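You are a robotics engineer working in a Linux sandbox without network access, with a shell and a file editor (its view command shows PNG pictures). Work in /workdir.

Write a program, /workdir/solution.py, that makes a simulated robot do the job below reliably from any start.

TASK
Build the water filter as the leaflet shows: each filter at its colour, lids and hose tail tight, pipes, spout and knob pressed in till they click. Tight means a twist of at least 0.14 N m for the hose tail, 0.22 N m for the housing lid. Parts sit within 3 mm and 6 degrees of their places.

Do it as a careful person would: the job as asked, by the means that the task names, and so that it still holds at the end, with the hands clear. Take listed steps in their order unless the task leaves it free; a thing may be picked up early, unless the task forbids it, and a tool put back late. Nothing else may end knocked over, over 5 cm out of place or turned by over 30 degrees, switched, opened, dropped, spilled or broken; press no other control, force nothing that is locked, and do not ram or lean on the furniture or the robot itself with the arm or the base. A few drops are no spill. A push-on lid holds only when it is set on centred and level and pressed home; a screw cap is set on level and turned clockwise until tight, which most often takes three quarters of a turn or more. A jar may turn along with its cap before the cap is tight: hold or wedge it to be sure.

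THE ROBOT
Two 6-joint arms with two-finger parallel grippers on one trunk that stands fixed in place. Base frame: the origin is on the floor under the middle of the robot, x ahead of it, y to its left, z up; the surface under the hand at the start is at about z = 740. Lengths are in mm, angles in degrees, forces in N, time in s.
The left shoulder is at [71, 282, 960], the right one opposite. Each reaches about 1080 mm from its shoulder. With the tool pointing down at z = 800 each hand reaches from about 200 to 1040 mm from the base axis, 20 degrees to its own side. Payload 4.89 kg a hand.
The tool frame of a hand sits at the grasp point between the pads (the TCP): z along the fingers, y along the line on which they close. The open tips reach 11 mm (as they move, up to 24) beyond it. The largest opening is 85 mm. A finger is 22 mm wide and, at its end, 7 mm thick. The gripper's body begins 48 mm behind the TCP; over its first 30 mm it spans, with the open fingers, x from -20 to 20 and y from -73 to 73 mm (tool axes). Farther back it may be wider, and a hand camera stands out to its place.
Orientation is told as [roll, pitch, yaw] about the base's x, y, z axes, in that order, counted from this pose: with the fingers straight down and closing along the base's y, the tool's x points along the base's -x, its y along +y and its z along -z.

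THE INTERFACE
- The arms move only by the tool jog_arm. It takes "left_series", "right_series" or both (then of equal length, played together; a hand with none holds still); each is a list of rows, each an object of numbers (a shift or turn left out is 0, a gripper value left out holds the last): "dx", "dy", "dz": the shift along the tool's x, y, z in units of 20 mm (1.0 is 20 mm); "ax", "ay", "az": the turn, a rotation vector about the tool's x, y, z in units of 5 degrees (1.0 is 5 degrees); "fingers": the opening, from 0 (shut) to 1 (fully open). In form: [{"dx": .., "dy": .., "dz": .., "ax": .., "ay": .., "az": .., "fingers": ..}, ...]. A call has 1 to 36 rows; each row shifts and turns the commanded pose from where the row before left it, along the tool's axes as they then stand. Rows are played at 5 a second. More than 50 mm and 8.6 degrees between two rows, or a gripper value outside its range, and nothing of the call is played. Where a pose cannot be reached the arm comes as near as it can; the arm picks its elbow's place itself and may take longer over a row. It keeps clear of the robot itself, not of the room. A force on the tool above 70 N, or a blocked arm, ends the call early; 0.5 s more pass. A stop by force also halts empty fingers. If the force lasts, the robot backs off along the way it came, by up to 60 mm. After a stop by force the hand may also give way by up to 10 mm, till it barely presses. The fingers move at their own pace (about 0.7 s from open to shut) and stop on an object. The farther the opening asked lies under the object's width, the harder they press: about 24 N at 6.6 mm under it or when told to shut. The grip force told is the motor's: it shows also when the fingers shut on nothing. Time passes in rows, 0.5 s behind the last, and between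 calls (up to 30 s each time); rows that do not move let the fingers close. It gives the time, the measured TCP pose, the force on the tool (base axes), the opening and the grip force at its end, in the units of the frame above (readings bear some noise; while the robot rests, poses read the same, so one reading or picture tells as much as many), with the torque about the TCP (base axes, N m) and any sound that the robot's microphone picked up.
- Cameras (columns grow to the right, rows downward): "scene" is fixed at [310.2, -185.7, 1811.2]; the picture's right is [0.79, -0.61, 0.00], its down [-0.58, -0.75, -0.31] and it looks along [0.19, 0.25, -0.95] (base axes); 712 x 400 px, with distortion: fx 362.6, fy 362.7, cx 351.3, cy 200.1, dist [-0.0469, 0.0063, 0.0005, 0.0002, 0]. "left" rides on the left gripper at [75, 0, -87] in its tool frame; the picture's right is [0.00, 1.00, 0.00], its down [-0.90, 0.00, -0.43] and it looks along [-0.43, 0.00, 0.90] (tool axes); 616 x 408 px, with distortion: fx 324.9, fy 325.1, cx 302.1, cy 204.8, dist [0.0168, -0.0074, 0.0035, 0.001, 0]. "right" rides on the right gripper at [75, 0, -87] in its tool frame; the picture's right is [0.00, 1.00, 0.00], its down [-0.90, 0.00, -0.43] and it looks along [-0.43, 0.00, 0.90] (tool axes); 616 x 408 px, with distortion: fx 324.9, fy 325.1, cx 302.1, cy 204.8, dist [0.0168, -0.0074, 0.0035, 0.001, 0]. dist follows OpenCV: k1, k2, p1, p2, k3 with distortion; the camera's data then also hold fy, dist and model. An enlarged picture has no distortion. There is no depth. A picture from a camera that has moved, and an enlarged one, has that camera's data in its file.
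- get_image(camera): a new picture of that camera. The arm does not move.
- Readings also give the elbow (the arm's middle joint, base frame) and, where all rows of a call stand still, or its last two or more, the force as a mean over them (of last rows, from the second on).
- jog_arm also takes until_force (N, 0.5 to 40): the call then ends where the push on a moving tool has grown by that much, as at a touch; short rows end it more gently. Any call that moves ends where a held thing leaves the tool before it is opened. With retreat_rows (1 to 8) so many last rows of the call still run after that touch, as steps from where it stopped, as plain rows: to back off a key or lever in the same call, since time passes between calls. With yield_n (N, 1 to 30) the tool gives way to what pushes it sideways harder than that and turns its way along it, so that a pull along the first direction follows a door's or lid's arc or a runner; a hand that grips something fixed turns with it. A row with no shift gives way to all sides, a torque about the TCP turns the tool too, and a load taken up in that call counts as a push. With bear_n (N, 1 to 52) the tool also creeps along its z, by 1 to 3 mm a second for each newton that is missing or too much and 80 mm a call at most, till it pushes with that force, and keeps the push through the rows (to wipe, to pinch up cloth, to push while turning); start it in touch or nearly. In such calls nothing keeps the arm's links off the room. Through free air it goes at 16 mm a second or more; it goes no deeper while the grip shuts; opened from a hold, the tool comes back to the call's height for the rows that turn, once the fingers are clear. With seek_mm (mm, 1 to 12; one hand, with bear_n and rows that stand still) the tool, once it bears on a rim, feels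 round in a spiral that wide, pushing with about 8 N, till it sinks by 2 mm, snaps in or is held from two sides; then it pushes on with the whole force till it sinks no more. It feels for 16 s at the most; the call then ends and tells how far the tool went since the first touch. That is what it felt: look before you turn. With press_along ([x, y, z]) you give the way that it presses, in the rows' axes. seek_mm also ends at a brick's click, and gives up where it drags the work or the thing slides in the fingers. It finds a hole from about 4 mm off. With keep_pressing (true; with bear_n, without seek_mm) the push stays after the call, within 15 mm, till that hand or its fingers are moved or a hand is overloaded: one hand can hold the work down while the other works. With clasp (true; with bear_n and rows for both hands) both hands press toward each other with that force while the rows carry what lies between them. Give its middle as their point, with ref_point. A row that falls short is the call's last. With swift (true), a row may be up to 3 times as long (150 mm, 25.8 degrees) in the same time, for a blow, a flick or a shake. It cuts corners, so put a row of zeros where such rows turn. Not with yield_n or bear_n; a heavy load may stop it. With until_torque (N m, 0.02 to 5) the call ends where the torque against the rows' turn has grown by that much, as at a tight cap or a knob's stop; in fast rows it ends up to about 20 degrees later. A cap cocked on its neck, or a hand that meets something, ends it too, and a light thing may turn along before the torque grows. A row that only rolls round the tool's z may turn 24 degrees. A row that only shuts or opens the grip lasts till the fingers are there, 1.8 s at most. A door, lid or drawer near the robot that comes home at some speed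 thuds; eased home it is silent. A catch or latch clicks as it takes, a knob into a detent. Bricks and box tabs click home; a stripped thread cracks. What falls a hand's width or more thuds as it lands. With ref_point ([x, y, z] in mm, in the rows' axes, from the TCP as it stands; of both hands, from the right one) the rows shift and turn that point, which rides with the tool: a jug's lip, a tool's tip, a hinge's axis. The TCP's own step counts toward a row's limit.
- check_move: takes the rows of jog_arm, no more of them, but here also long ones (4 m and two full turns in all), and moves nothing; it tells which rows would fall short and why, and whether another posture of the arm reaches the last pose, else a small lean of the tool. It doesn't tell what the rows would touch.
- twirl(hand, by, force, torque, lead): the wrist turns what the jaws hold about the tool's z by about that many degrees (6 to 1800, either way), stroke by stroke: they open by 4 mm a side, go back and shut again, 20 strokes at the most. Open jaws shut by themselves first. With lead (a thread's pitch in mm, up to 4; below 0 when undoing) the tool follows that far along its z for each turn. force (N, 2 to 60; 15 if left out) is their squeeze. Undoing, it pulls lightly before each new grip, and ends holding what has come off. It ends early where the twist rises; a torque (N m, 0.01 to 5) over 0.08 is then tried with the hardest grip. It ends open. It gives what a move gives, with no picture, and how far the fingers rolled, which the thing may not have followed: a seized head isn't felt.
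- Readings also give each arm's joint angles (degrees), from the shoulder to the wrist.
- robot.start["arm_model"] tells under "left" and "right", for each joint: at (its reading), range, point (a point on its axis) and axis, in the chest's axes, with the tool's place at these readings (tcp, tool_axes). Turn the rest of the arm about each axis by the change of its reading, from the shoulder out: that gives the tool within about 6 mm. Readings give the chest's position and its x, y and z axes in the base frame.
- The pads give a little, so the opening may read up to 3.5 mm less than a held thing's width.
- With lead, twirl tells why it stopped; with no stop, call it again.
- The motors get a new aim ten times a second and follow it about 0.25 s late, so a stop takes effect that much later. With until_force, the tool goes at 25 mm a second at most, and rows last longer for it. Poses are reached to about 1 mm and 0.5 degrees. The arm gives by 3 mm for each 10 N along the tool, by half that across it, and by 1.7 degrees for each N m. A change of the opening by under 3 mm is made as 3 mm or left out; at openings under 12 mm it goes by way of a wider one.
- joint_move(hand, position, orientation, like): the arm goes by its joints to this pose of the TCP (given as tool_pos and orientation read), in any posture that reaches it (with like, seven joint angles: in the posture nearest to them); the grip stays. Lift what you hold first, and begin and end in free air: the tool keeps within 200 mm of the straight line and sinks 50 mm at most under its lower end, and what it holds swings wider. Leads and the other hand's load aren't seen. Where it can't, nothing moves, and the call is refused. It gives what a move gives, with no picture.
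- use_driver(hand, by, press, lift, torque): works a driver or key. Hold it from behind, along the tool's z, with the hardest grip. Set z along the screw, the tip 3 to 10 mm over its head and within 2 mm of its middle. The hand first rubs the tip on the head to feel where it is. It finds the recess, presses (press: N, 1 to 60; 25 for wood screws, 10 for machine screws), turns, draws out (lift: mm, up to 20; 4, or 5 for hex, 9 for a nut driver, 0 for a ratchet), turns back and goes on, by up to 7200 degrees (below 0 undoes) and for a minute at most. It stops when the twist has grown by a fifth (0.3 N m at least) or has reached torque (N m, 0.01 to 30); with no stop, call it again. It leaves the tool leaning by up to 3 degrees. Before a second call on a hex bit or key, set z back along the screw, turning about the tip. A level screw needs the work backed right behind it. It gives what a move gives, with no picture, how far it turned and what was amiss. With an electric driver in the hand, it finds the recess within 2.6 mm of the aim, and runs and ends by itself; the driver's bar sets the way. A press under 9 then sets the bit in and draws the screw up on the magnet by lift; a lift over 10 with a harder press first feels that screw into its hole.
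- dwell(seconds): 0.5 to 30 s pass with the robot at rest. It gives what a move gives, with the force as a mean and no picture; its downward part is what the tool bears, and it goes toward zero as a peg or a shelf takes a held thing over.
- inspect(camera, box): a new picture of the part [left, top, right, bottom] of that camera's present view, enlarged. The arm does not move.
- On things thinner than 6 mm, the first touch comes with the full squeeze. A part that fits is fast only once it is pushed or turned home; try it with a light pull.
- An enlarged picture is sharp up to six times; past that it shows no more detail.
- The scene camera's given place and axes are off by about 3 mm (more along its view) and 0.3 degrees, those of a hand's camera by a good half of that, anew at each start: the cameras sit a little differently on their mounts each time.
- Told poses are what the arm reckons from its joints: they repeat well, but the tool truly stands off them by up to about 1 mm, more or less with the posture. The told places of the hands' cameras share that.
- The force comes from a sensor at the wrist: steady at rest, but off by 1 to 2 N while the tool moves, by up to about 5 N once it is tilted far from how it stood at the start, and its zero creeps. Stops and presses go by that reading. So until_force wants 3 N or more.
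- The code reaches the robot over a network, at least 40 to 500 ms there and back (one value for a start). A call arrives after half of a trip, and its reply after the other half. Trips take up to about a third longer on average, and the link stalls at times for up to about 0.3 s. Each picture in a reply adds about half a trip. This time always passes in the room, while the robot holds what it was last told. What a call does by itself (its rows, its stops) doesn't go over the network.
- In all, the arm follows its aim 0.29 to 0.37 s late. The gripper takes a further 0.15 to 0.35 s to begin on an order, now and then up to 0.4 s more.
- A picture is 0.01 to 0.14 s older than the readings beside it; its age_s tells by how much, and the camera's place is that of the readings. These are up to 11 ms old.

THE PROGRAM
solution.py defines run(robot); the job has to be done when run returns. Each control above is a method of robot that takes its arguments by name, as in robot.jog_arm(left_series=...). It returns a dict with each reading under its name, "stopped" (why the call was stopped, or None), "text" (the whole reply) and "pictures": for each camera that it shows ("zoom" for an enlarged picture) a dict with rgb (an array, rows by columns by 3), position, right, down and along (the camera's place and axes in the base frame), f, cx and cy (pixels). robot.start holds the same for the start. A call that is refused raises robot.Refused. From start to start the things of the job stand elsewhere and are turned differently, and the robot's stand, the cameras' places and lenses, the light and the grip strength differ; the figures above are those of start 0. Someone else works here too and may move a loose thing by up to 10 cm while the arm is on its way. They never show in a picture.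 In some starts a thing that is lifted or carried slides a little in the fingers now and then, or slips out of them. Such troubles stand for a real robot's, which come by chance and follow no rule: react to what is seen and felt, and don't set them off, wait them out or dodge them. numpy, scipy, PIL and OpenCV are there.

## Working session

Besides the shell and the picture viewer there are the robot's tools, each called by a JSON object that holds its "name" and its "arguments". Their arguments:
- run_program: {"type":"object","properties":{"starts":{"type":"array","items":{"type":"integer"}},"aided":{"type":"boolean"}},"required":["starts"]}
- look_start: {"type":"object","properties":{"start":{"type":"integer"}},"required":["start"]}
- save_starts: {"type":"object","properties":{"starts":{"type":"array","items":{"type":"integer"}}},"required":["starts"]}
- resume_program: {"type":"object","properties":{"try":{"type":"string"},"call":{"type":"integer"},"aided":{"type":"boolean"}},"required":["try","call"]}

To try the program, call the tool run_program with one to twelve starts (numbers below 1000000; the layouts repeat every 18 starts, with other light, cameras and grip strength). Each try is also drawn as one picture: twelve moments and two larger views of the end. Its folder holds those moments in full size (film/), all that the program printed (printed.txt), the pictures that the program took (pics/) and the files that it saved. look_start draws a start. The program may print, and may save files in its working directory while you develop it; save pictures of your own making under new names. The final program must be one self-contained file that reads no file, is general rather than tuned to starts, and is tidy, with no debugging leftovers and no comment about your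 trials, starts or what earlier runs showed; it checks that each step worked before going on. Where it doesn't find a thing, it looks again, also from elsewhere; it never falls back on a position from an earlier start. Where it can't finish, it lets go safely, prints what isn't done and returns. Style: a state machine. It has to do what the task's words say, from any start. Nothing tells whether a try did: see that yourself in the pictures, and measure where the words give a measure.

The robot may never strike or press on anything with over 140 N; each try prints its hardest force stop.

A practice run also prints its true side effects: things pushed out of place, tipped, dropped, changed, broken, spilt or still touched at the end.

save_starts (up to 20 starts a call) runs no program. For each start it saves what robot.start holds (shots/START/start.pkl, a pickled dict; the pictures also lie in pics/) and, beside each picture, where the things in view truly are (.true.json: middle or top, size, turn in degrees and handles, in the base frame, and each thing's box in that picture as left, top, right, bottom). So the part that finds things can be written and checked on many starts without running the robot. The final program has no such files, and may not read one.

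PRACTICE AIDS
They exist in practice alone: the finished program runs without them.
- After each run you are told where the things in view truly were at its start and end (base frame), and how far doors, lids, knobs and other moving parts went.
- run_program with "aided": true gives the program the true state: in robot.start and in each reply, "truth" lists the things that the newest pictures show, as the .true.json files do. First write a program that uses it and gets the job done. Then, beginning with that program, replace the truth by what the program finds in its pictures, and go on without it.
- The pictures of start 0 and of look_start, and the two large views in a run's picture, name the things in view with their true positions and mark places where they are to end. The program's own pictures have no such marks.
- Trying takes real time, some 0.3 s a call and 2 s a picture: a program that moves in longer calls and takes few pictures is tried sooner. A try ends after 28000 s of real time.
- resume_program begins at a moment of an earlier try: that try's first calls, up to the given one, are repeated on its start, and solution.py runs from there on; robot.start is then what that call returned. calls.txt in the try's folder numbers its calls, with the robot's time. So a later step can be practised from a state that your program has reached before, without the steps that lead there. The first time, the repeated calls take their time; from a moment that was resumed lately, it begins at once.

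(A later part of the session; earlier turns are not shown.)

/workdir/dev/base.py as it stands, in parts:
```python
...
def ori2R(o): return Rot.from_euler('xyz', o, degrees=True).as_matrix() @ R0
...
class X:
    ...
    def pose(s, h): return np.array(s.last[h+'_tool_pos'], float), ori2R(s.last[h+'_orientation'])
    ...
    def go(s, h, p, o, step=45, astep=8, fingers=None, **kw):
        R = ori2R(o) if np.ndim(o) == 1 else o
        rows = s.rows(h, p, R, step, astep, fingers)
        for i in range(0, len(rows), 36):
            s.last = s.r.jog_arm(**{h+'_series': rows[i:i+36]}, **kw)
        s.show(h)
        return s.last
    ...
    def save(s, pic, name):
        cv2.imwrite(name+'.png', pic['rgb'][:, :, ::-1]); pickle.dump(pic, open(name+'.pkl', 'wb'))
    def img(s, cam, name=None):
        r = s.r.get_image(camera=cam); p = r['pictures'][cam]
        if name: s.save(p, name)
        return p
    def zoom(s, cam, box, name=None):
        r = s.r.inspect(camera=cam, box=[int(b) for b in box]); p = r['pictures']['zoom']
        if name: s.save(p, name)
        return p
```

{"name": "run_program", "arguments": {"starts": [0], "aided": true}}

```text
start 0: the program ran to its end; ended at 9 s after 8 calls; force stops 0; side effects: none; picture: runs/002_start0/film.png
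truly, at the start (base frame, mm): drip cup middle [464.0, -80.0, 763.0], turned 149.0 degrees; filter housing middle [662.0, 352.0, 802.0], turned -139.0 degrees; sediment filter middle [598.0, 255.0, 798.0], turned 144.0 degrees; housing seal middle [481.0, 185.0, 761.0], turned -90.0 degrees; filter housing middle [409.0, 281.0, 802.0], turned -50.0 degrees; carbon filter middle [528.0, 268.0, 798.0], turned -90.0 degrees; housing seal middle [466.0, -168.0, 761.0], turned -90.0 degrees; filter housing middle [451.0, 375.0, 802.0], turned -142.0 degrees; mineral filter middle [717.0, 272.0, 798.0], turned 130.0 degrees; housing seal middle [466.0, -252.0, 761.0], turned -90.0 degrees; hose tail middle [524.0, 77.0, 763.0], turned -111.0 degrees; flow knob middle [519.0, 9.0, 760.0], turned -19.0 degrees; housing lid middle [561.0, -230.0, 768.0], turned -90.0 degrees; link pipe middle [661.0, -221.0, 835.0], turned -90.0 degrees; housing lid middle [561.0, -330.0, 768.0], turned -90.0 degrees; link pipe middle [661.0, -267.0, 835.0], turned -90.0 degrees
truly, at the end (base frame, mm): drip cup middle [464.0, -80.0, 763.0], turned 149.0 degrees; filter housing middle [662.0, 352.0, 802.0], turned -139.0 degrees; sediment filter middle [598.0, 255.0, 798.0], turned 144.0 degrees; housing seal middle [481.0, 185.0, 761.0], turned -90.0 degrees; filter housing middle [409.0, 281.0, 802.0], turned -50.0 degrees; carbon filter middle [528.0, 268.0, 798.0], turned -90.0 degrees; housing seal middle [466.0, -168.0, 761.0], turned -90.0 degrees; filter housing middle [451.0, 375.0, 802.0], turned -142.0 degrees; mineral filter middle [717.0, 272.0, 798.0], turned 130.0 degrees; housing seal middle [466.0, -252.0, 761.0], turned -90.0 degrees; hose tail middle [524.0, 77.0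, 763.0], turned -111.0 degrees; flow knob middle [519.0, 9.0, 760.0], turned -19.0 degrees; housing lid middle [561.0, -230.0, 768.0], turned -90.0 degrees; link pipe middle [661.0, -221.0, 835.0], turned -90.0 degrees; housing lid middle [561.0, -330.0, 768.0], turned -90.0 degrees; link pipe middle [661.0, -267.0, 835.0], turned -90.0 degrees
tail', 'centre': [524.0, 77.0, 763.0], 'size': [26.0, 26.0, 35.0], 'yaw': -111.0, 'tilt': 90, 'foot_top_z': [750.0, 776.0]}, {'name': 'flow knob', 'centre': [519.0, 9.0, 760.0], 'size': [30.0, 30.0, 20.0], 'yaw': -19.0, 'tilt': 0, 'foot_top_z': [750.0, 770.0]}, {'name': 'housing lid', 'centre': [561.0, -230.0, 768.0], 'size': [58.0, 58.0, 36.0], 'yaw': -90.0, 'tilt': 0, 'foot_top_z': [750.0, 786.0]}, {'name': 'link pipe', 'centre': [661.0, -221.0, 835.0], 'size': [8.0, 57.0, 163.0], 'yaw': -90.0, 'tilt': 1, 'foot_top_z': [753.0, 917.0]}, {'name': 'housing lid', 'centre': [561.0, -330.0, 768.0], 'size': [58.0, 58.0, 36.0], 'yaw': -90.0, 'tilt': 0, 'foot_top_z': [750.0, 786.0]}, {'name': 'link pipe', 'centre': [661.0, -267.0, 835.0], 'size': [8.0, 57.0, 163.0], 'yaw': -90.0, 'tilt': 1, 'foot_top_z': [753.0, 917.0]}]
right 2.8 [759.7, -170.5, 1030.0] [0.1, -24.8, -0.2] F [0.5, -1.5, 0.4] M [0.21, 0.13, 0.11] op 85.3 0.0 None None
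time: 2.8
left_tool_pos: [651.3, 330.5, 1098.6]
left_orientation: [0.0, 0.0, 0.0]
left_wrist_force: [0.0, 0.2, 0.1]
left_moment: [-0.04, 0.01, 0.01]
left_opening: 85.3
left_finger_force: 0.1
left_joint angles: [-4.4, 12.5, 0.0, 82.5, 95.1, 90.0, -4.3]
left_elbow: [152.0, 420.1, 1374.9]
right_tool_pos: [759.7, -170.5, 1030.0]
right_orientation: [0.1, -24.8, -0.2]
right_wrist_force: [0.5, -1.5, 0.4]
right_moment: [0.21, 0.13, 0.11]
right_opening: 85.3
right_finger_force: 0.0
right_joint angles: [10.7, 24.5, 0.0, 86.1, 135.1, 94.5, 9.9]
right_elbow: [232.1, -380.1, 1347.2]
right joints allow a turn about the tool's z of: [160.0, -180.0]
chest position: [0.0, 0.2, 960.0]
chest axes: [[1.0, 0.0, 0.0], [0.0, 1.0, 0.0], [0.0, 0.0, 1.0]]
dict_keys(['stopped', 'text', 'time', 'left_tool_pos', 'left_orientation', 'left_wrist_force', 'left_moment', 'left_opening', 'left_finger_force', 'left_joint angles', 'left_elbow', 'right_tool_pos', 'right_orientation', 'right_wrist_force', 'right_moment', 'right_opening', 'right_finger_force', 'right_joint angles', 'right_elbow', "right joints allow a turn about the tool's z of", 'chest position', 'chest axes', 'truth', 'pictures']) dict_keys([])
right 5.1 [800.2, -130.5, 1000.5] [-0.3, -25.2, 0.4] F [0.2, -1.0, 0.6] M [0.17, 0.08, 0.09] op 85.3 0.1 None None
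{'position': array([ 696.1, -130.8, 1047.2]), 'right': array([-0.005 ,  1.    , -0.0045]), 'down': array([0.6322, 0.0066, 0.7748]), 'along': array([ 0.7748,  0.0009, -0.6322]), 'f': 953.3, 'cx': 7.9, 'cy': 249.0, 'age_s': 0.014, 'rgb': (411, 616, 3)}
```

```bash
cd /workdir; ls -R runs/002_start0; cat runs/002_start0/calls.txt; python3 -c "
from PIL import Image
d='runs/002_start0/'
W=Image.new('RGB',(1232,408))
W.paste(Image.open(d+'a0.png'),(0,0));W.paste(Image.open(d+'a1.png'),(616,0));W.save('dev/v.png')"
```

```text
runs/002_start0:
a0.pkl
a0.png
a1.pkl
a1.png
calls.txt
film
film.png
pics
printed.txt
solution.py
z0.pkl
z0.png
z1.pkl
z1.png
z2.pkl
z2.png
z3.pkl
z3.png

runs/002_start0/film:
00_0s.png
01_0s.png
02_0s.png
03_5s.png
04_5s.png
05_5s.png
06_5s.png
07_5s.png
08_5s.png
09_9s.png
10_9s.png
11_9s.png

runs/002_start0/pics:
000_left.json
000_left.png
000_right.json
000_right.png
000_scene.json
000_scene.png
002_right.json
002_right.png
005_right.json
005_right.png
006_zoom.json
006_zoom.png
007_zoom.json
007_zoom.png
008_zoom.json
008_zoom.png
009_zoom.json
009_zoom.png
1 2.8 s jog_arm
2 3.3 s get_image
3 5.1 s jog_arm
4 5.6 s get_image
5 6.4 s inspect
6 7.1 s inspect
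7 7.9 s inspect
8 8.6 s inspect
```

View /workdir/dev/v.png

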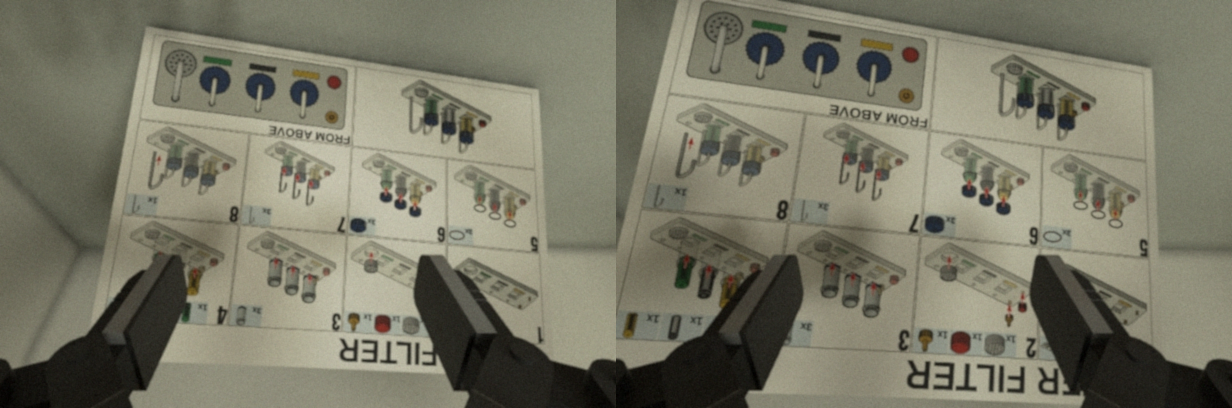

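```bash
cd /workdir; cat > dev/e1.py <<'EOF'
def proj(p, P):
    d = np.array(P, float) - p['position']
    z = d @ p['along']
    return np.array([p['cx'] + p['f']*(d @ p['right'])/z, p['cy'] + p['f']*(d @ p['down'])/z]), z
def zat(x, cam, pic, P, size, name):
    uv, z = proj(pic, P); r = size/2*pic['f']/z
    r = max(r, 34)
    b = [uv[0]-1.5*r, uv[1]-r, uv[0]+1.5*r, uv[1]+r]
    b = [max(0,b[0]), max(0,b[1]), min(616,b[2]), min(408,b[3])]
    try: return x.zoom(cam, b, name)
    except Exception as e: print(name, e)
def run(robot):
    x = X(robot)
    x.go('right', [780, -130, 1080], [0, -25, 0])
    x.img('right', 'a1')
    k=0
    for v in [30,130]:
        for u in [80,230,380]:
            x.zoom('right', [u,v,u+170,v+113], f'z{k}'); k+=1
    x.go('right', [760, -130, 1000], [0, -20, 0])
    x.img('right', 'a2')
    # base
    x.go('right', [640, -80, 930], [0, 0, 0])
    p=x.img('right', 'b0')
    zat(x,'right',p,[640,-100,770],120,'b1')
    x.go('right', [500, -80, 880], [0, 0, 0])
    p=x.img('right', 'c0')
    zat(x,'right',p,[464,-80,763],70,'c1')
    zat(x,'right',p,[519,9,763],50,'c2')
    zat(x,'right',p,[466,-168,763],90,'c3')
    zat(x,'right',p,[561,-230,770],80,'c4')
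    x.go('right', [520, -290, 960], [0, 0, 0])
    x.go('right', [560, -290, 960], [0, -20, 0])
    p=x.img('right', 'd0')
    zat(x,'right',p,[661,-290,860],230,'d1')
    x.go('right', [560, -400, 1060], [0, 0, 0])
    x.go('left', [600, 100, 960], [0, 0, 0])
    x.go('left', [600, 100, 900], [0, 0, 0])
    p=x.img('left', 'e0')
    zat(x,'left',p,[524,77,763],50,'e1')
    zat(x,'left',p,[640,140,770],110,'e2')
    x.go('left', [600, 100, 960], [0, 0, 0])
    x.go('left', [600, 300, 960], [0, 0, 0])
    p=x.img('left', 'f0')
    zat(x,'left',p,[662,352,802],130,'f1')
    zat(x,'left',p,[598,255,802],130,'f2')
EOF
cat dev/base.py dev/e1.py > solution.py
cat > dev/mont.py <<'EOF'
import sys
from PIL import Image
# usage: mont.py cols rot dir names...
cols=int(sys.argv[1]); rot=int(sys.argv[2]); d=sys.argv[3]
ims=[Image.open(f'{d}/{n}' if n.endswith('.png') or n.endswith('.jpg') else f'{d}/{n}.png') for n in sys.argv[4:]]
w=max(i.size[0] for i in ims);h=max(i.size[1] for i in ims)
W=Image.new('RGB',(w*cols,h*((len(ims)+cols-1)//cols)))
for k,i in enumerate(ims): W.paste(i.rotate(rot),((k%cols)*w,(k//cols)*h))
W.save('/workdir/dev/v.png')
EOF
```

```text
(no output)
```

{"name": "run_program", "arguments": {"starts": [0]}}

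```text
start 0: the program ran to its end; ended at 39 s after 34 calls; force stops 0; side effects: none; picture: runs/003_start0/film.png
truly, at the start (base frame, mm): drip cup middle [464.0, -80.0, 763.0], turned 149.0 degrees; filter housing middle [662.0, 352.0, 802.0], turned -139.0 degrees; sediment filter middle [598.0, 255.0, 798.0], turned 144.0 degrees; housing seal middle [481.0, 185.0, 761.0], turned -90.0 degrees; filter housing middle [409.0, 281.0, 802.0], turned -50.0 degrees; carbon filter middle [528.0, 268.0, 798.0], turned -90.0 degrees; housing seal middle [466.0, -168.0, 761.0], turned -90.0 degrees; filter housing middle [451.0, 375.0, 802.0], turned -142.0 degrees; mineral filter middle [717.0, 272.0, 798.0], turned 130.0 degrees; housing seal middle [466.0, -252.0, 761.0], turned -90.0 degrees; hose tail middle [524.0, 77.0, 763.0], turned -111.0 degrees; flow knob middle [519.0, 9.0, 760.0], turned -19.0 degrees; housing lid middle [561.0, -230.0, 768.0], turned -90.0 degrees; link pipe middle [661.0, -221.0, 835.0], turned -90.0 degrees; housing lid middle [561.0, -330.0, 768.0], turned -90.0 degrees; link pipe middle [661.0, -267.0, 835.0], turned -90.0 degrees
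truly, at the end (base frame, mm): drip cup middle [464.0, -80.0, 763.0], turned 149.0 degrees; filter housing middle [662.0, 352.0, 802.0], turned -139.0 degrees; sediment filter middle [598.0, 255.0, 798.0], turned 144.0 degrees; housing seal middle [481.0, 185.0, 761.0], turned -90.0 degrees; filter housing middle [409.0, 281.0, 802.0], turned -50.0 degrees; carbon filter middle [528.0, 268.0, 798.0], turned -90.0 degrees; housing seal middle [466.0, -168.0, 761.0], turned -90.0 degrees; filter housing middle [451.0, 375.0, 802.0], turned -142.0 degrees; mineral filter middle [717.0, 272.0, 798.0], turned 130.0 degrees; housing seal middle [466.0, -252.0, 761.0], turned -90.0 degrees; hose tail middle [524.0, 77.0, 763.0], turned -111.0 degrees; flow knob middle [519.0, 9.0, 760.0], turned -19.0 degrees; housing lid middle [561.0, -230.0, 768.0], turned -90.0 degrees; link pipe middle [661.0, -221.0, 835.0], turned -90.0 degrees; housing lid middle [561.0, -330.0, 768.0], turned -90.0 degrees; link pipe middle [661.0, -267.0, 835.0], turned -90.0 degrees
right 2.1 [779.2, -129.5, 1079.9] [-0.2, -24.9, -0.2] F [0.6, -1.6, 0.8] M [0.23, 0.15, 0.12] op 85.3 0.0 None None
right 9.0 [760.8, -130.6, 1000.2] [0.2, -20.3, 0.2] F [0.3, -1.3, 1.0] M [0.2, 0.11, 0.09] op 85.3 0.1 None None
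right 11.8 [639.6, -79.9, 930.1] [0.1, 0.2, 0.1] F [0.1, -0.7, 0.5] M [0.12, 0.0, -0.01] op 85.3 0.0 None None
right 15.2 [500.3, -80.5, 879.9] [0.0, 0.0, 0.1] F [-0.1, -0.5, -0.2] M [0.08, -0.01, 0.0] op 85.3 0.1 None None
right 21.2 [519.1, -289.9, 961.2] [0.0, -0.2, -0.4] F [0.1, -0.1, -0.2] M [0.01, 0.02, -0.01] op 85.3 0.0 None None
right 23.0 [560.0, -289.3, 959.3] [-0.1, -19.6, 0.1] F [0.2, -0.9, 0.9] M [0.14, 0.1, 0.07] op 85.3 0.0 None None
right 26.4 [559.7, -400.3, 1060.3] [0.2, -0.5, 0.2] F [0.1, -0.4, 0.1] M [0.06, 0.02, -0.01] op 85.3 0.2 None None
left 28.9 [599.0, 99.4, 960.0] [0.1, 0.0, 0.0] F [0.0, 0.3, 0.0] M [-0.05, 0.01, 0.02] op 85.3 0.0 None None
left 30.5 [600.2, 100.5, 900.5] [0.0, 0.0, 0.0] F [0.1, 0.1, -0.1] M [-0.01, 0.01, 0.04] op 85.3 0.2 None None
left 34.3 [600.2, 100.4, 959.8] [-0.1, -0.1, 0.0] F [0.0, 0.0, 0.1] M [0.0, 0.0, 0.01] op 85.3 0.0 None None
left 36.4 [600.0, 299.8, 959.9] [-0.2, -0.1, 0.0] F [0.2, -0.2, 0.3] M [0.05, 0.01, 0.02] op 85.3 0.0 None None
```

```bash
cd /workdir; python3 dev/mont.py 3 180 runs/003_start0 z5 z4 z3 z2 z1 z0; cp dev/v.png dev/v1.png; python3 dev/mont.py 3 180 runs/003_start0 b0 b1 c1 c2 c3 c4 d0 d1 e1 e2 f1 f2
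```

```text
(no output)
```

View /workdir/dev/v1.png

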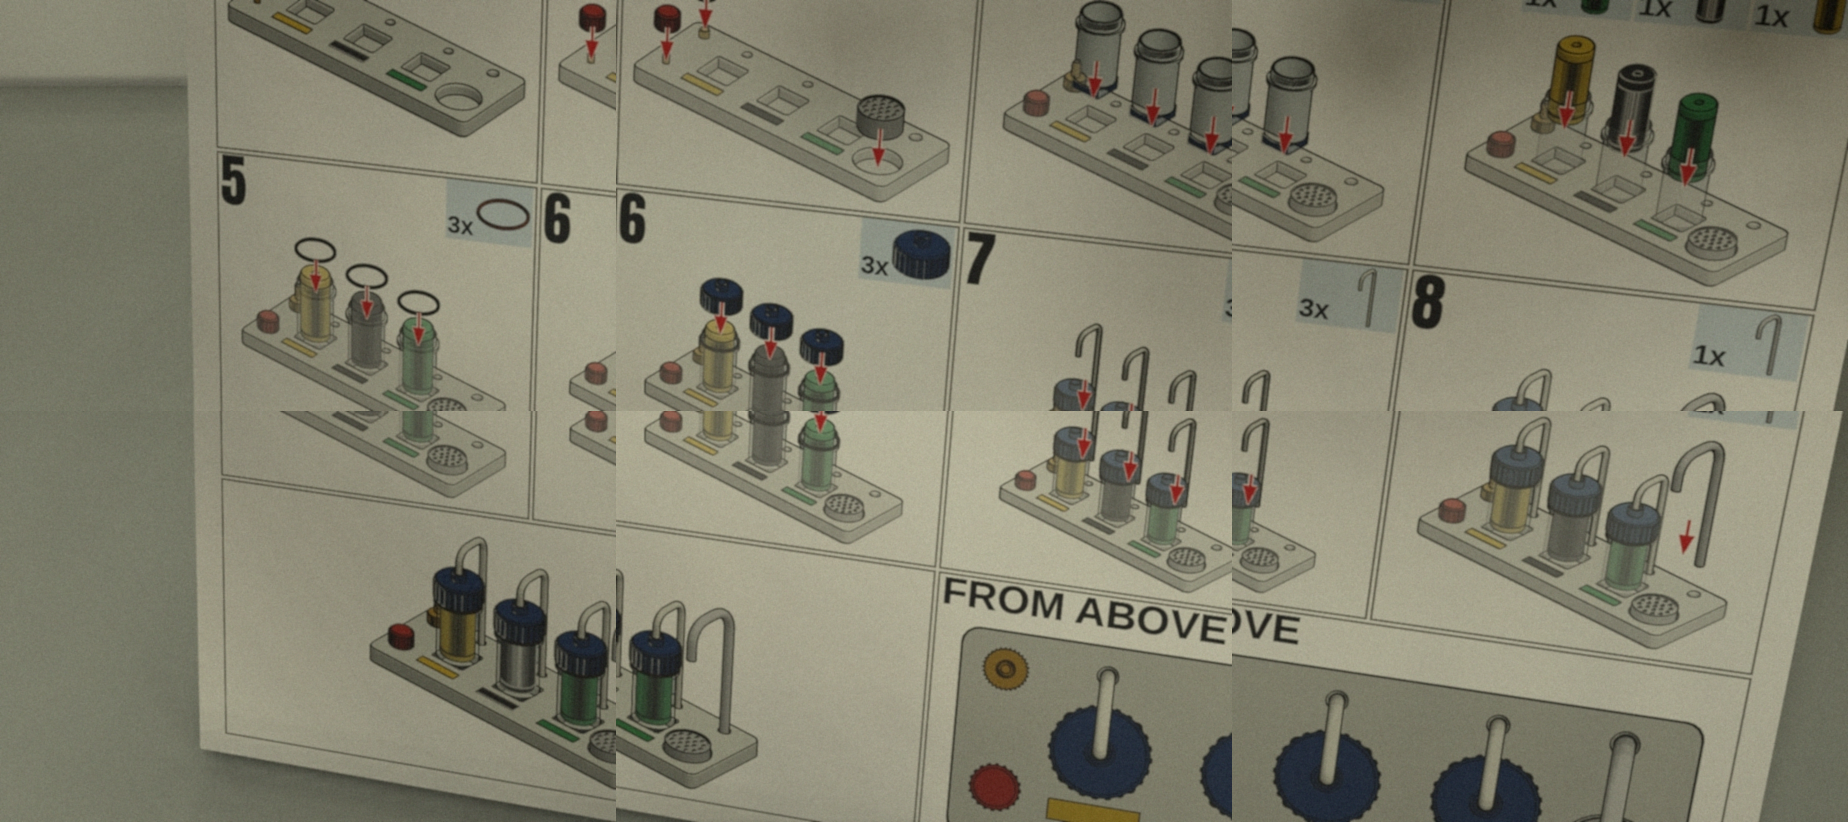

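View /workdir/dev/v.png

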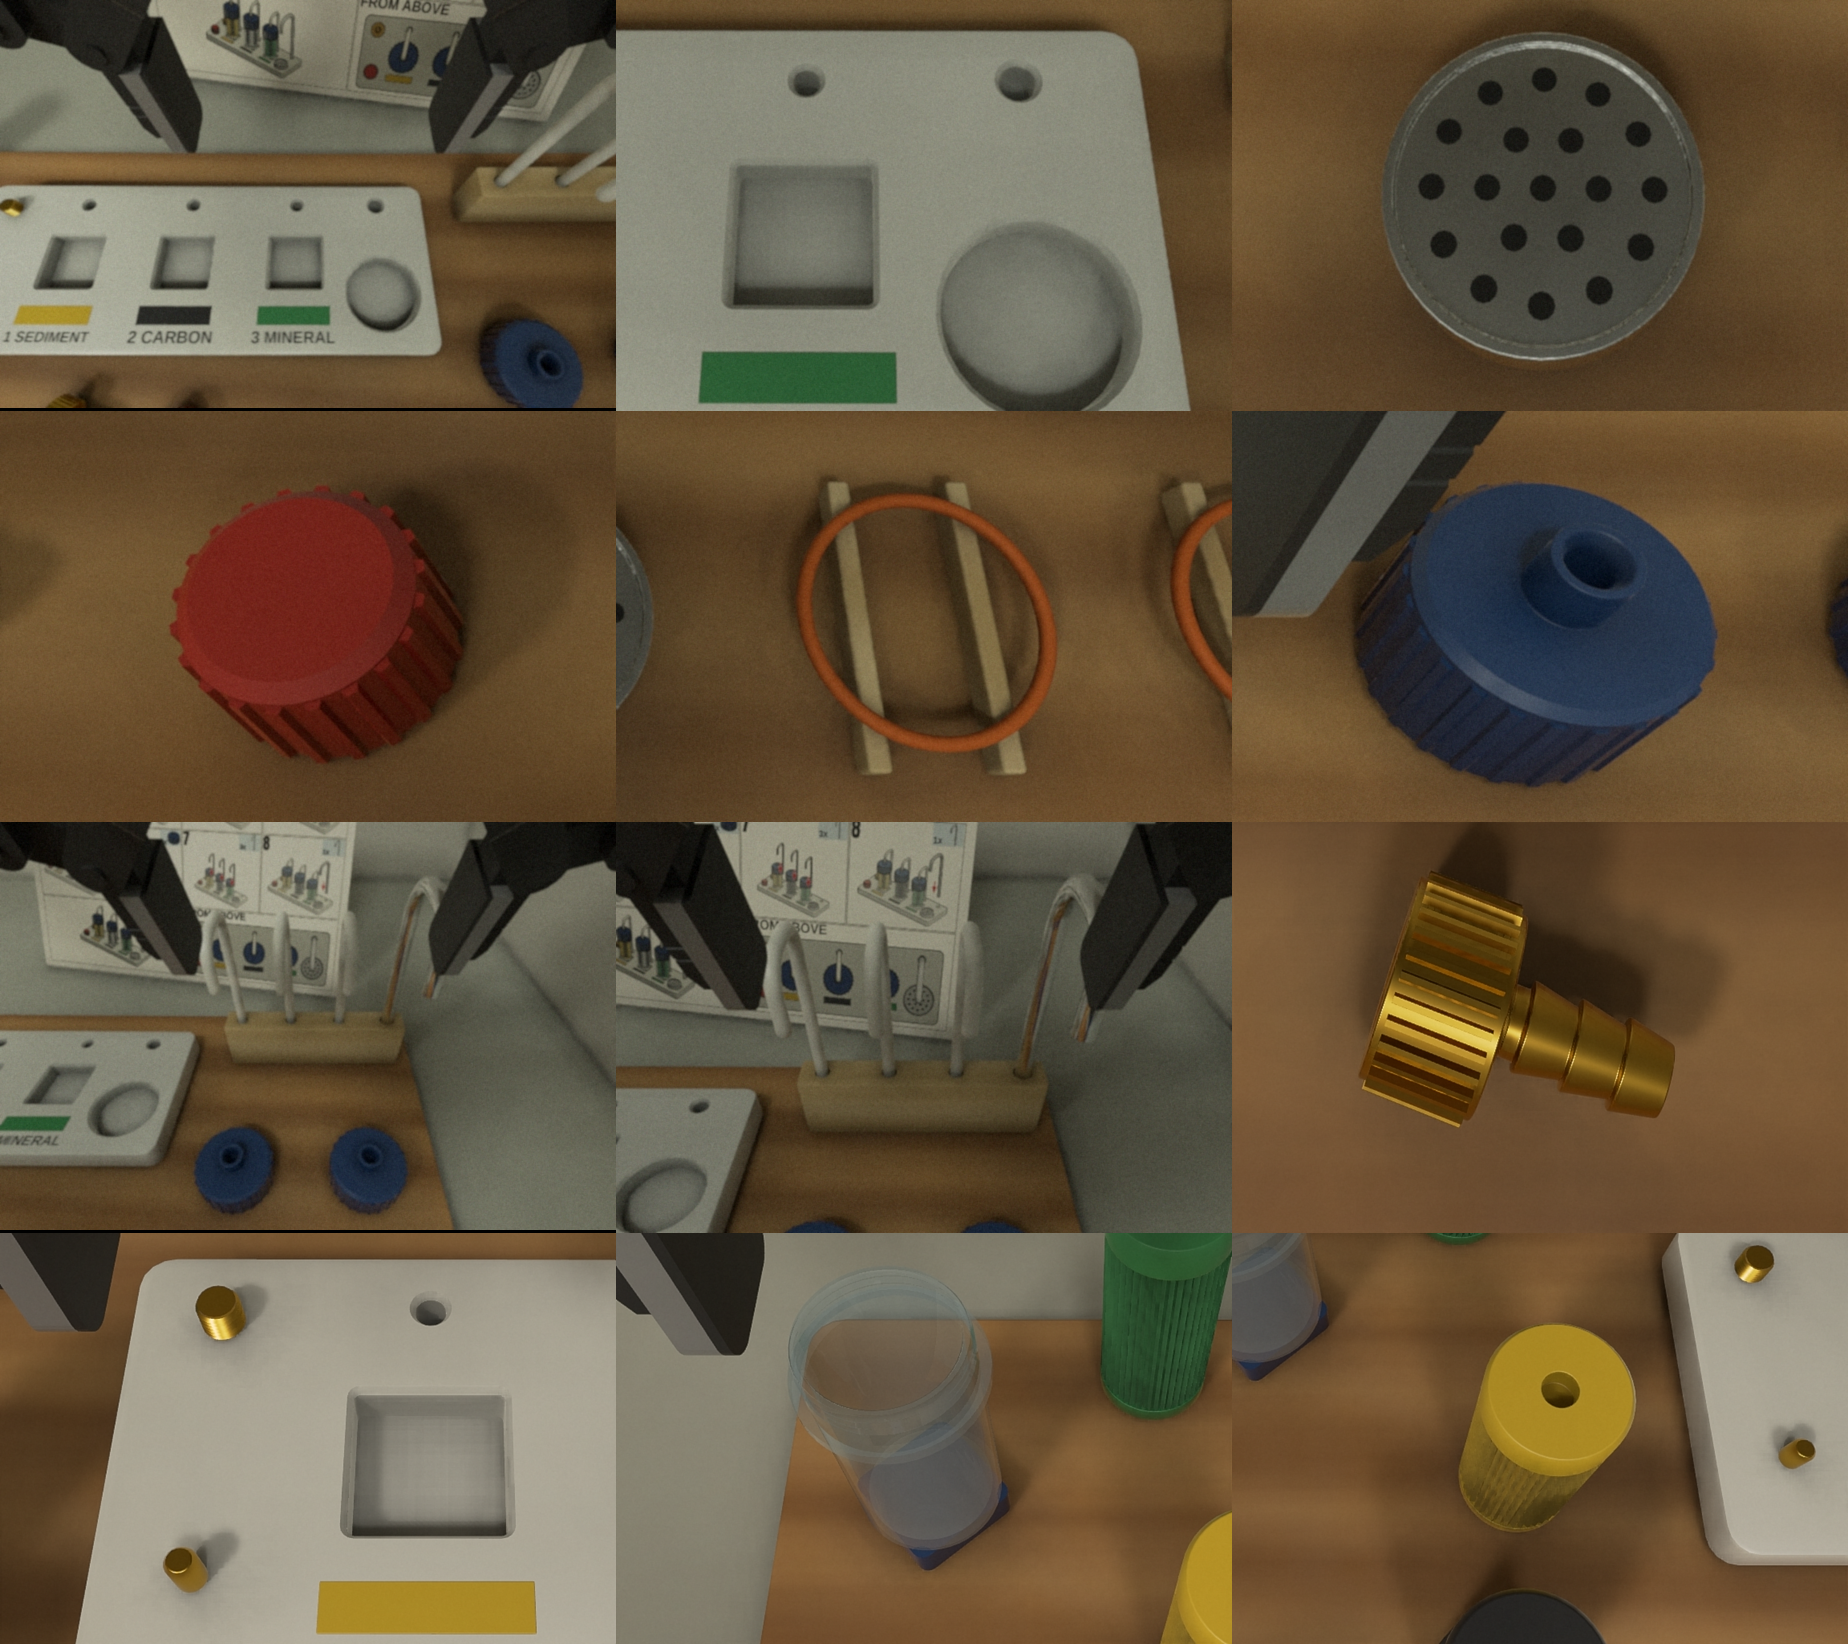

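View /workdir/runs/003_start0/film.png

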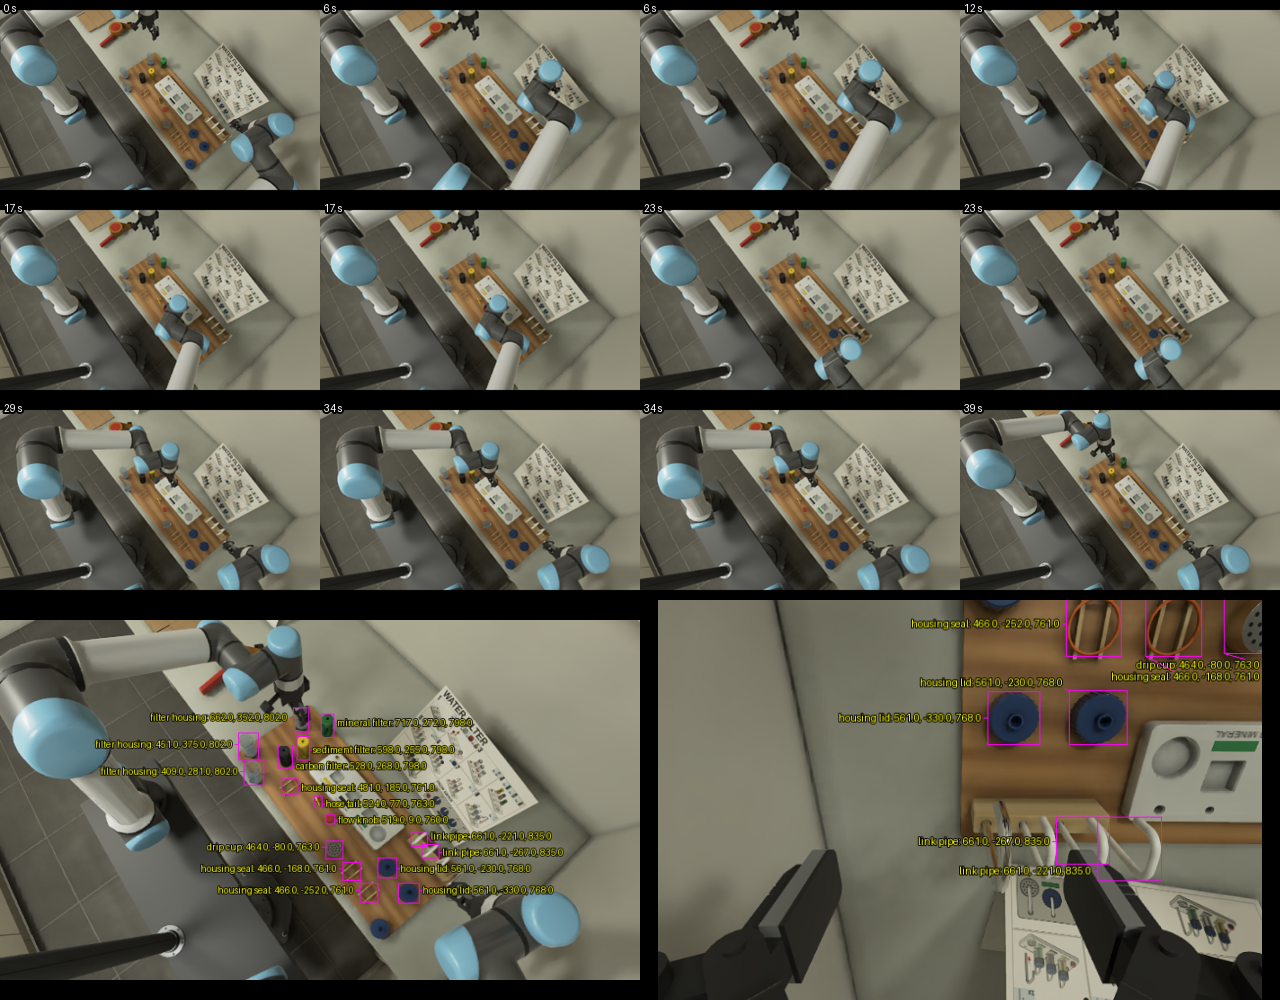

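```bash
cd /workdir; python3 -c "
import pickle
for i in range(18):
    s=pickle.load(open(f'shots/{i}/start.pkl','rb'))
    p=s['pictures']
    print(i, p['scene']['position'], [ (p[c]['f'],p[c]['cx'],p[c]['cy'],p[c]['rgb'].shape[:2]) for c in ('left','right')], s['left_orientation'], s['right_orientation'])
s=pickle.load(open(f'shots/0/start.pkl','rb'))
print(s['arm_model']['right'])
print(s.keys())
"
```

```text
0 [ 310.2 -185.7 1811.2] [(324.9, 302.1, 204.8, (408, 616)), (324.9, 302.1, 204.8, (408, 616))] [0.0, 0.0, 0.0] [-0.2, 0.1, 0.0]
1 [ 228.8 -390.7 2109.4] [(324.9, 302.1, 204.8, (408, 616)), (324.9, 302.1, 204.8, (408, 616))] [0.0, 0.1, 0.0] [0.0, 0.0, 0.0]
2 [   7.7  881.3 2143.4] [(324.9, 302.1, 204.8, (408, 616)), (324.9, 302.1, 204.8, (408, 616))] [0.0, -0.1, 0.0] [0.0, 0.0, 0.0]
3 [ 293.9  -30.5 1859.4] [(324.9, 302.1, 204.8, (408, 616)), (324.9, 302.1, 204.8, (408, 616))] [-0.1, 0.0, 0.1] [0.0, 0.0, 0.0]
4 [ 621.9  799.4 1403.5] [(324.9, 302.1, 204.8, (408, 616)), (324.9, 302.1, 204.8, (408, 616))] [0.0, 0.0, 0.0] [0.0, 0.1, 0.0]
5 [ 257.8  745.3 1463.4] [(324.9, 302.1, 204.8, (408, 616)), (324.9, 302.1, 204.8, (408, 616))] [0.0, 0.0, 0.0] [-0.1, 0.1, 0.0]
6 [ 192.6  665.4 1366.3] [(324.9, 302.1, 204.8, (408, 616)), (324.9, 302.1, 204.8, (408, 616))] [0.0, 0.0, 0.0] [0.0, 0.0, 0.0]
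7 [ 203.    29.8 1761.2] [(324.9, 302.1, 204.8, (408, 616)), (324.9, 302.1, 204.8, (408, 616))] [0.0, -0.2, 0.0] [0.1, 0.0, 0.0]
8 [ 520.3  729.1 1499.1] [(324.9, 302.1, 204.8, (408, 616)), (324.9, 302.1, 204.8, (408, 616))] [0.0, 0.0, 0.1] [-0.2, -0.1, 0.1]
9 [  86.6  716.  1436.2] [(324.9, 302.1, 204.8, (408, 616)), (324.9, 302.1, 204.8, (408, 616))] [0.0, 0.0, 0.0] [0.0, 0.0, 0.0]
10 [  69.8  700.8 1398.9] [(324.9, 302.1, 204.8, (408, 616)), (324.9, 302.1, 204.8, (408, 616))] [0.0, -0.1, 0.0] [0.0, 0.0, 0.0]
11 [ 528.3  -91.2 1861.5] [(324.9, 302.1, 204.8, (408, 616)), (324.9, 302.1, 204.8, (408, 616))] [0.0, -0.1, 0.0] [0.0, 0.1, 0.0]
12 [ 371.8  180.4 1753.6] [(324.9, 302.1, 204.8, (408, 616)), (324.9, 302.1, 204.8, (408, 616))] [0.0, 0.1, 0.0] [0.0, 0.0, 0.0]
13 [ 418.7 -133.5 1812.5] [(324.9, 302.1, 204.8, (408, 616)), (324.9, 302.1, 204.8, (408, 616))] [0.0, 0.0, 0.0] [-0.2, -0.1, 0.0]
14 [-121.5  913.2 2159.5] [(324.9, 302.1, 204.8, (408, 616)), (324.9, 302.1, 204.8, (408, 616))] [-0.1, 0.0, 0.1] [0.0, 0.0, 0.0]
15 [ 574.8  655.3 1415.9] [(324.9, 302.1, 204.8, (408, 616)), (324.9, 302.1, 204.8, (408, 616))] [0.0, 0.0, 0.1] [0.0, 0.0, 0.0]
16 [ 257.  -275.9 1856.5] [(324.9, 302.1, 204.8, (408, 616)), (324.9, 302.1, 204.8, (408, 616))] [0.1, 0.0, 0.0] [0.0, 0.0, 0.0]
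17 [  27.6 1047.2 2082.9] [(324.9, 302.1, 204.8, (408, 616)), (324.9, 302.1, 204.8, (408, 616))] [0.0, 0.0, 0.0] [0.0, 0.0, 0.1]
{'at': [-6.72, 14.88, 0.0, 88.25, 103.08, 90.2, -6.73], 'range': [[-170.0, 170.0], [-95.0, 112.0], [0.0, 0.0], [2.0, 164.0], [-66.0, 273.0], [-170.0, 170.0], [-175.0, 175.0]], 'point': [[60.0, -420.0, 0.0], [76.2, -283.0, 0.0], [76.2, -283.0, 0.0], [169.2, -425.8, 410.7], [548.4, -470.5, 321.7], [563.2, -344.4, 321.7], [662.4, -356.4, 221.6]], 'axis': [[0.0, 0.0, 1.0], [0.117, 0.9931, 0.0], [0.0, 0.0, 0.0], [0.117, 0.9931, 0.0], [-0.117, -0.9931, 0.0], [-0.9931, 0.117, 0.0007], [-0.0011, -0.0033, -1.0]], 'slides': [False, False, False, False, False, False, False], 'tcp': [662.3, -356.9, 79.6], 'tool_axes': [[-1.0, -0.0002, 0.0011], [-0.0002, 1.0, -0.0033], [-0.0011, -0.0033, -1.0]]}
dict_keys(['stopped', 'text', 'time', 'left_tool_pos', 'left_orientation', 'left_wrist_force', 'left_moment', 'left_opening', 'left_finger_force', 'left_joint angles', 'left_elbow', 'right_tool_pos', 'right_orientation', 'right_wrist_force', 'right_moment', 'right_opening', 'right_finger_force', 'right_joint angles', 'right_elbow', 'chest position', 'chest axes', 'pictures', 'arm_model'])
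```

```bash
cd /workdir; cat >> dev/base.py <<'EOF'
CAM = np.array([75.,0,-87.]); ALONG=np.array([-0.4317,0,0.902])
def proj(p, P):
    d = np.array(P, float) - p['position']
    z = d @ p['along']
    return np.array([p['cx'] + p['f']*(d @ p['right'])/z, p['cy'] + p['f']*(d @ p['down'])/z]), z
def zat(x, cam, P, size, name):
    p,R = x.pose(cam)
    pic=dict(position=p+R@CAM, along=R@ALONG, right=R[:,1], down=R@np.array([-.902,0,-.4317]), f=324.9,cx=302.1,cy=204.8)
    uv, z = proj(pic, P); r = size/2*pic['f']/z
    r = max(r, 34)
    b = [uv[0]-1.5*r, uv[1]-r, uv[0]+1.5*r, uv[1]+r]
    b = [max(0,b[0]), max(0,b[1]), min(616,b[2]), min(408,b[3])]
    try:
        q = x.zoom(cam, b); q['tool']=(p,R); x.save(q,name); return q
    except Exception as e: print(name, e)
def look(x, h, P, dist, yaw, pitch, **kw):
    R = ori2R([0,pitch,yaw])
    p = np.array(P,float) - R@ALONG*dist - R@CAM
    x.go(h,p,R,**kw)
    x.last = x.r.jog_arm(**{h+'_series':[{}]})
def full(x,h,name):
    q=x.img(h); q['tool']=x.pose(h); x.save(q,name)
EOF
cat > dev/e1.py <<'EOF'
def run(robot):
    x = X(robot)
    x.show=lambda h: None
    C=[640,-10,770]
    for h in ['left','right']:
        for k,(yaw,pitch,d) in enumerate([(0,0,330),(0,25,300),(-60,0,330),(60,0,330),(0,-15,400),(-90,15,320),(90,15,320)]):
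            if h=='right' and k==0: x.go('left',[600,400,1050],[0,0,0])
            look(x,h,C,d,yaw,pitch); full(x,h,f'B{h[0]}{k}')
            print(h,k,x.last[h+'_tool_pos'],x.last[h+'_orientation'])
        look(x,h,C,330,0,0)
        if h=='left':
            for k,P in enumerate([[650,110,770],[640,30,770],[640,-50,770],[640,-120,770]]):
                look(x,h,P,250,0,25); zat(x,h,P,130,f'T{k}')
            look(x,h,[650,130,775],220,0,0)
            look(x,h,[650,130,775],230,0,-35); zat(x,h,[650,130,775],70,'S0')
            zat(x,h,[524,77,763],50,'S1')
            x.go(h,[520,130,980],[0,-30,0])
            look(x,h,[662,352,802],300,25,-25); zat(x,h,[662,352,802],130,'H0'); zat(x,h,[662,352,840],50,'H1');zat(x,h,[662,352,760],50,'H2');zat(x,h,[598,255,798],120,'H3')
            look(x,h,[662,352,854],200,0,25); zat(x,h,[662,352,854],70,'H4')
    look(x,'right',[661,-290,850],330,0,-10)
    look(x,'right',[661,-290,850],300,-70,-35); zat(x,'right',[661,-290,850],230,'P0')
    look(x,'right',[661,-290,850],330,0,-10)
    look(x,'right',[661,-290,850],300,50,-35); zat(x,'right',[661,-290,850],230,'P1')
    look(x,'right',[661,-290,850],300,0,-35); zat(x,'right',[661,-290,850],230,'P2')
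    look(x,'right',[661,-290,910],200,0,25); zat(x,'right',[661,-290,910],150,'P3')
    look(x,'right',[561,-330,770],240,0,0); 
    look(x,'right',[561,-330,770],220,0,-35); zat(x,'right',[561,-330,770],70,'L0')
    look(x,'right',[466,-80,763],220,0,-30); zat(x,'right',[466,-80,763],70,'C0'); zat(x,'right',[519,9,760],40,'K0'); zat(x,'right',[466,-168,760],70,'R0')
EOF
cat dev/base.py dev/e1.py > solution.py
```

```text
(no output)
```

{"name": "run_program", "arguments": {"starts": [0]}}

```text
start 0: the program ran to its end; ended at 151 s after 101 calls; force stops 4, the hardest at 92 N; side effects: none; picture: runs/004_start0/film.png
truly, at the start (base frame, mm): drip cup middle [464.0, -80.0, 763.0], turned 149.0 degrees; filter housing middle [662.0, 352.0, 802.0], turned -139.0 degrees; sediment filter middle [598.0, 255.0, 798.0], turned 144.0 degrees; housing seal middle [481.0, 185.0, 761.0], turned -90.0 degrees; filter housing middle [409.0, 281.0, 802.0], turned -50.0 degrees; carbon filter middle [528.0, 268.0, 798.0], turned -90.0 degrees; housing seal middle [466.0, -168.0, 761.0], turned -90.0 degrees; filter housing middle [451.0, 375.0, 802.0], turned -142.0 degrees; mineral filter middle [717.0, 272.0, 798.0], turned 130.0 degrees; housing seal middle [466.0, -252.0, 761.0], turned -90.0 degrees; hose tail middle [524.0, 77.0, 763.0], turned -111.0 degrees; flow knob middle [519.0, 9.0, 760.0], turned -19.0 degrees; housing lid middle [561.0, -230.0, 768.0], turned -90.0 degrees; link pipe middle [661.0, -221.0, 835.0], turned -90.0 degrees; housing lid middle [561.0, -330.0, 768.0], turned -90.0 degrees; link pipe middle [661.0, -267.0, 835.0], turned -90.0 degrees
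truly, at the end (base frame, mm): drip cup middle [464.0, -80.0, 763.0], turned 149.0 degrees; filter housing middle [662.0, 352.0, 802.0], turned -139.0 degrees; sediment filter middle [598.0, 255.0, 798.0], turned 144.0 degrees; housing seal middle [481.0, 185.0, 761.0], turned -90.0 degrees; filter housing middle [409.0, 281.0, 802.0], turned -50.0 degrees; carbon filter middle [528.0, 268.0, 798.0], turned -90.0 degrees; housing seal middle [466.0, -168.0, 761.0], turned -90.0 degrees; filter housing middle [451.0, 375.0, 802.0], turned -142.0 degrees; mineral filter middle [717.0, 272.0, 798.0], turned 130.0 degrees; housing seal middle [466.0, -252.0, 761.0], turned -90.0 degrees; hose tail middle [524.0, 77.0, 763.0], turned -111.0 degrees; flow knob middle [519.0, 9.0, 760.0], turned -19.0 degrees; housing lid middle [561.0, -230.0, 768.0], turned -90.0 degrees; link pipe middle [661.0, -221.0, 835.0], turned -90.0 degrees; housing lid middle [561.0, -330.0, 768.0], turned -90.0 degrees; link pipe middle [661.0, -267.0, 835.0], turned -90.0 degrees
left 0 [573.1, -10.9, 980.9] [0.0, 0.0, 0.0]
left 1 [668.0, -10.2, 959.8] [0.1, 24.9, 0.0]
left 2 [606.2, 48.7, 980.4] [-0.1, 0.1, -60.1]
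left 3 [606.7, -68.0, 980.6] [-0.1, 0.3, 60.1]
left 4 [475.0, -10.6, 1009.4] [0.2, -15.3, 0.1]
left 5 [639.4, -1.1, 980.4] [0.1, 14.9, -90.1]
left 6 [639.7, -12.9, 981.1] [-0.2, 14.7, 158.4]
H1 -65 is not a number from 0 to 616
H4 -72 is not a number from 0 to 616
right 0 [606.5, -125.7, 1002.0] [2.0, 0.0, -1.8]
right 1 [623.4, -101.7, 994.4] [4.1, 6.8, 1.8]
right 2 [616.1, -72.3, 993.8] [5.8, 5.3, -16.7]
right 3 [607.1, -66.4, 981.4] [-0.4, 0.4, 60.2]
right 4 [475.2, -10.8, 1010.0] [0.3, -14.9, 0.3]
right 5 [573.3, 3.4, 993.7] [8.9, 4.0, -57.6]
right 6 [616.2, -13.6, 987.5] [0.3, 7.8, 33.0]
```

```bash
cd /workdir; python3 dev/mont.py 3 180 runs/004_start0 S0 S1 H0 H1 H2 H3 H4 P0 P1 P3 L0 C0 
```

```text
Traceback (most recent call last):
  File "/workdir/dev/mont.py", line 5, in <module>
    ims=[Image.open(f'{d}/{n}' if n.endswith('.png') or n.endswith('.jpg') else f'{d}/{n}.png') for n in sys.argv[4:]]
         ~~~~~~~~~~^^^^^^^^^^^^^^^^^^^^^^^^^^^^^^^^^^^^^^^^^^^^^^^^^^^^^^^^^^^^^^^^^^^^^^^^^^^^
    fp = builtins.open(filename, "rb")
FileNotFoundError: [Errno 2] No such file or directory: 'runs/004_start0/H1.png'
```

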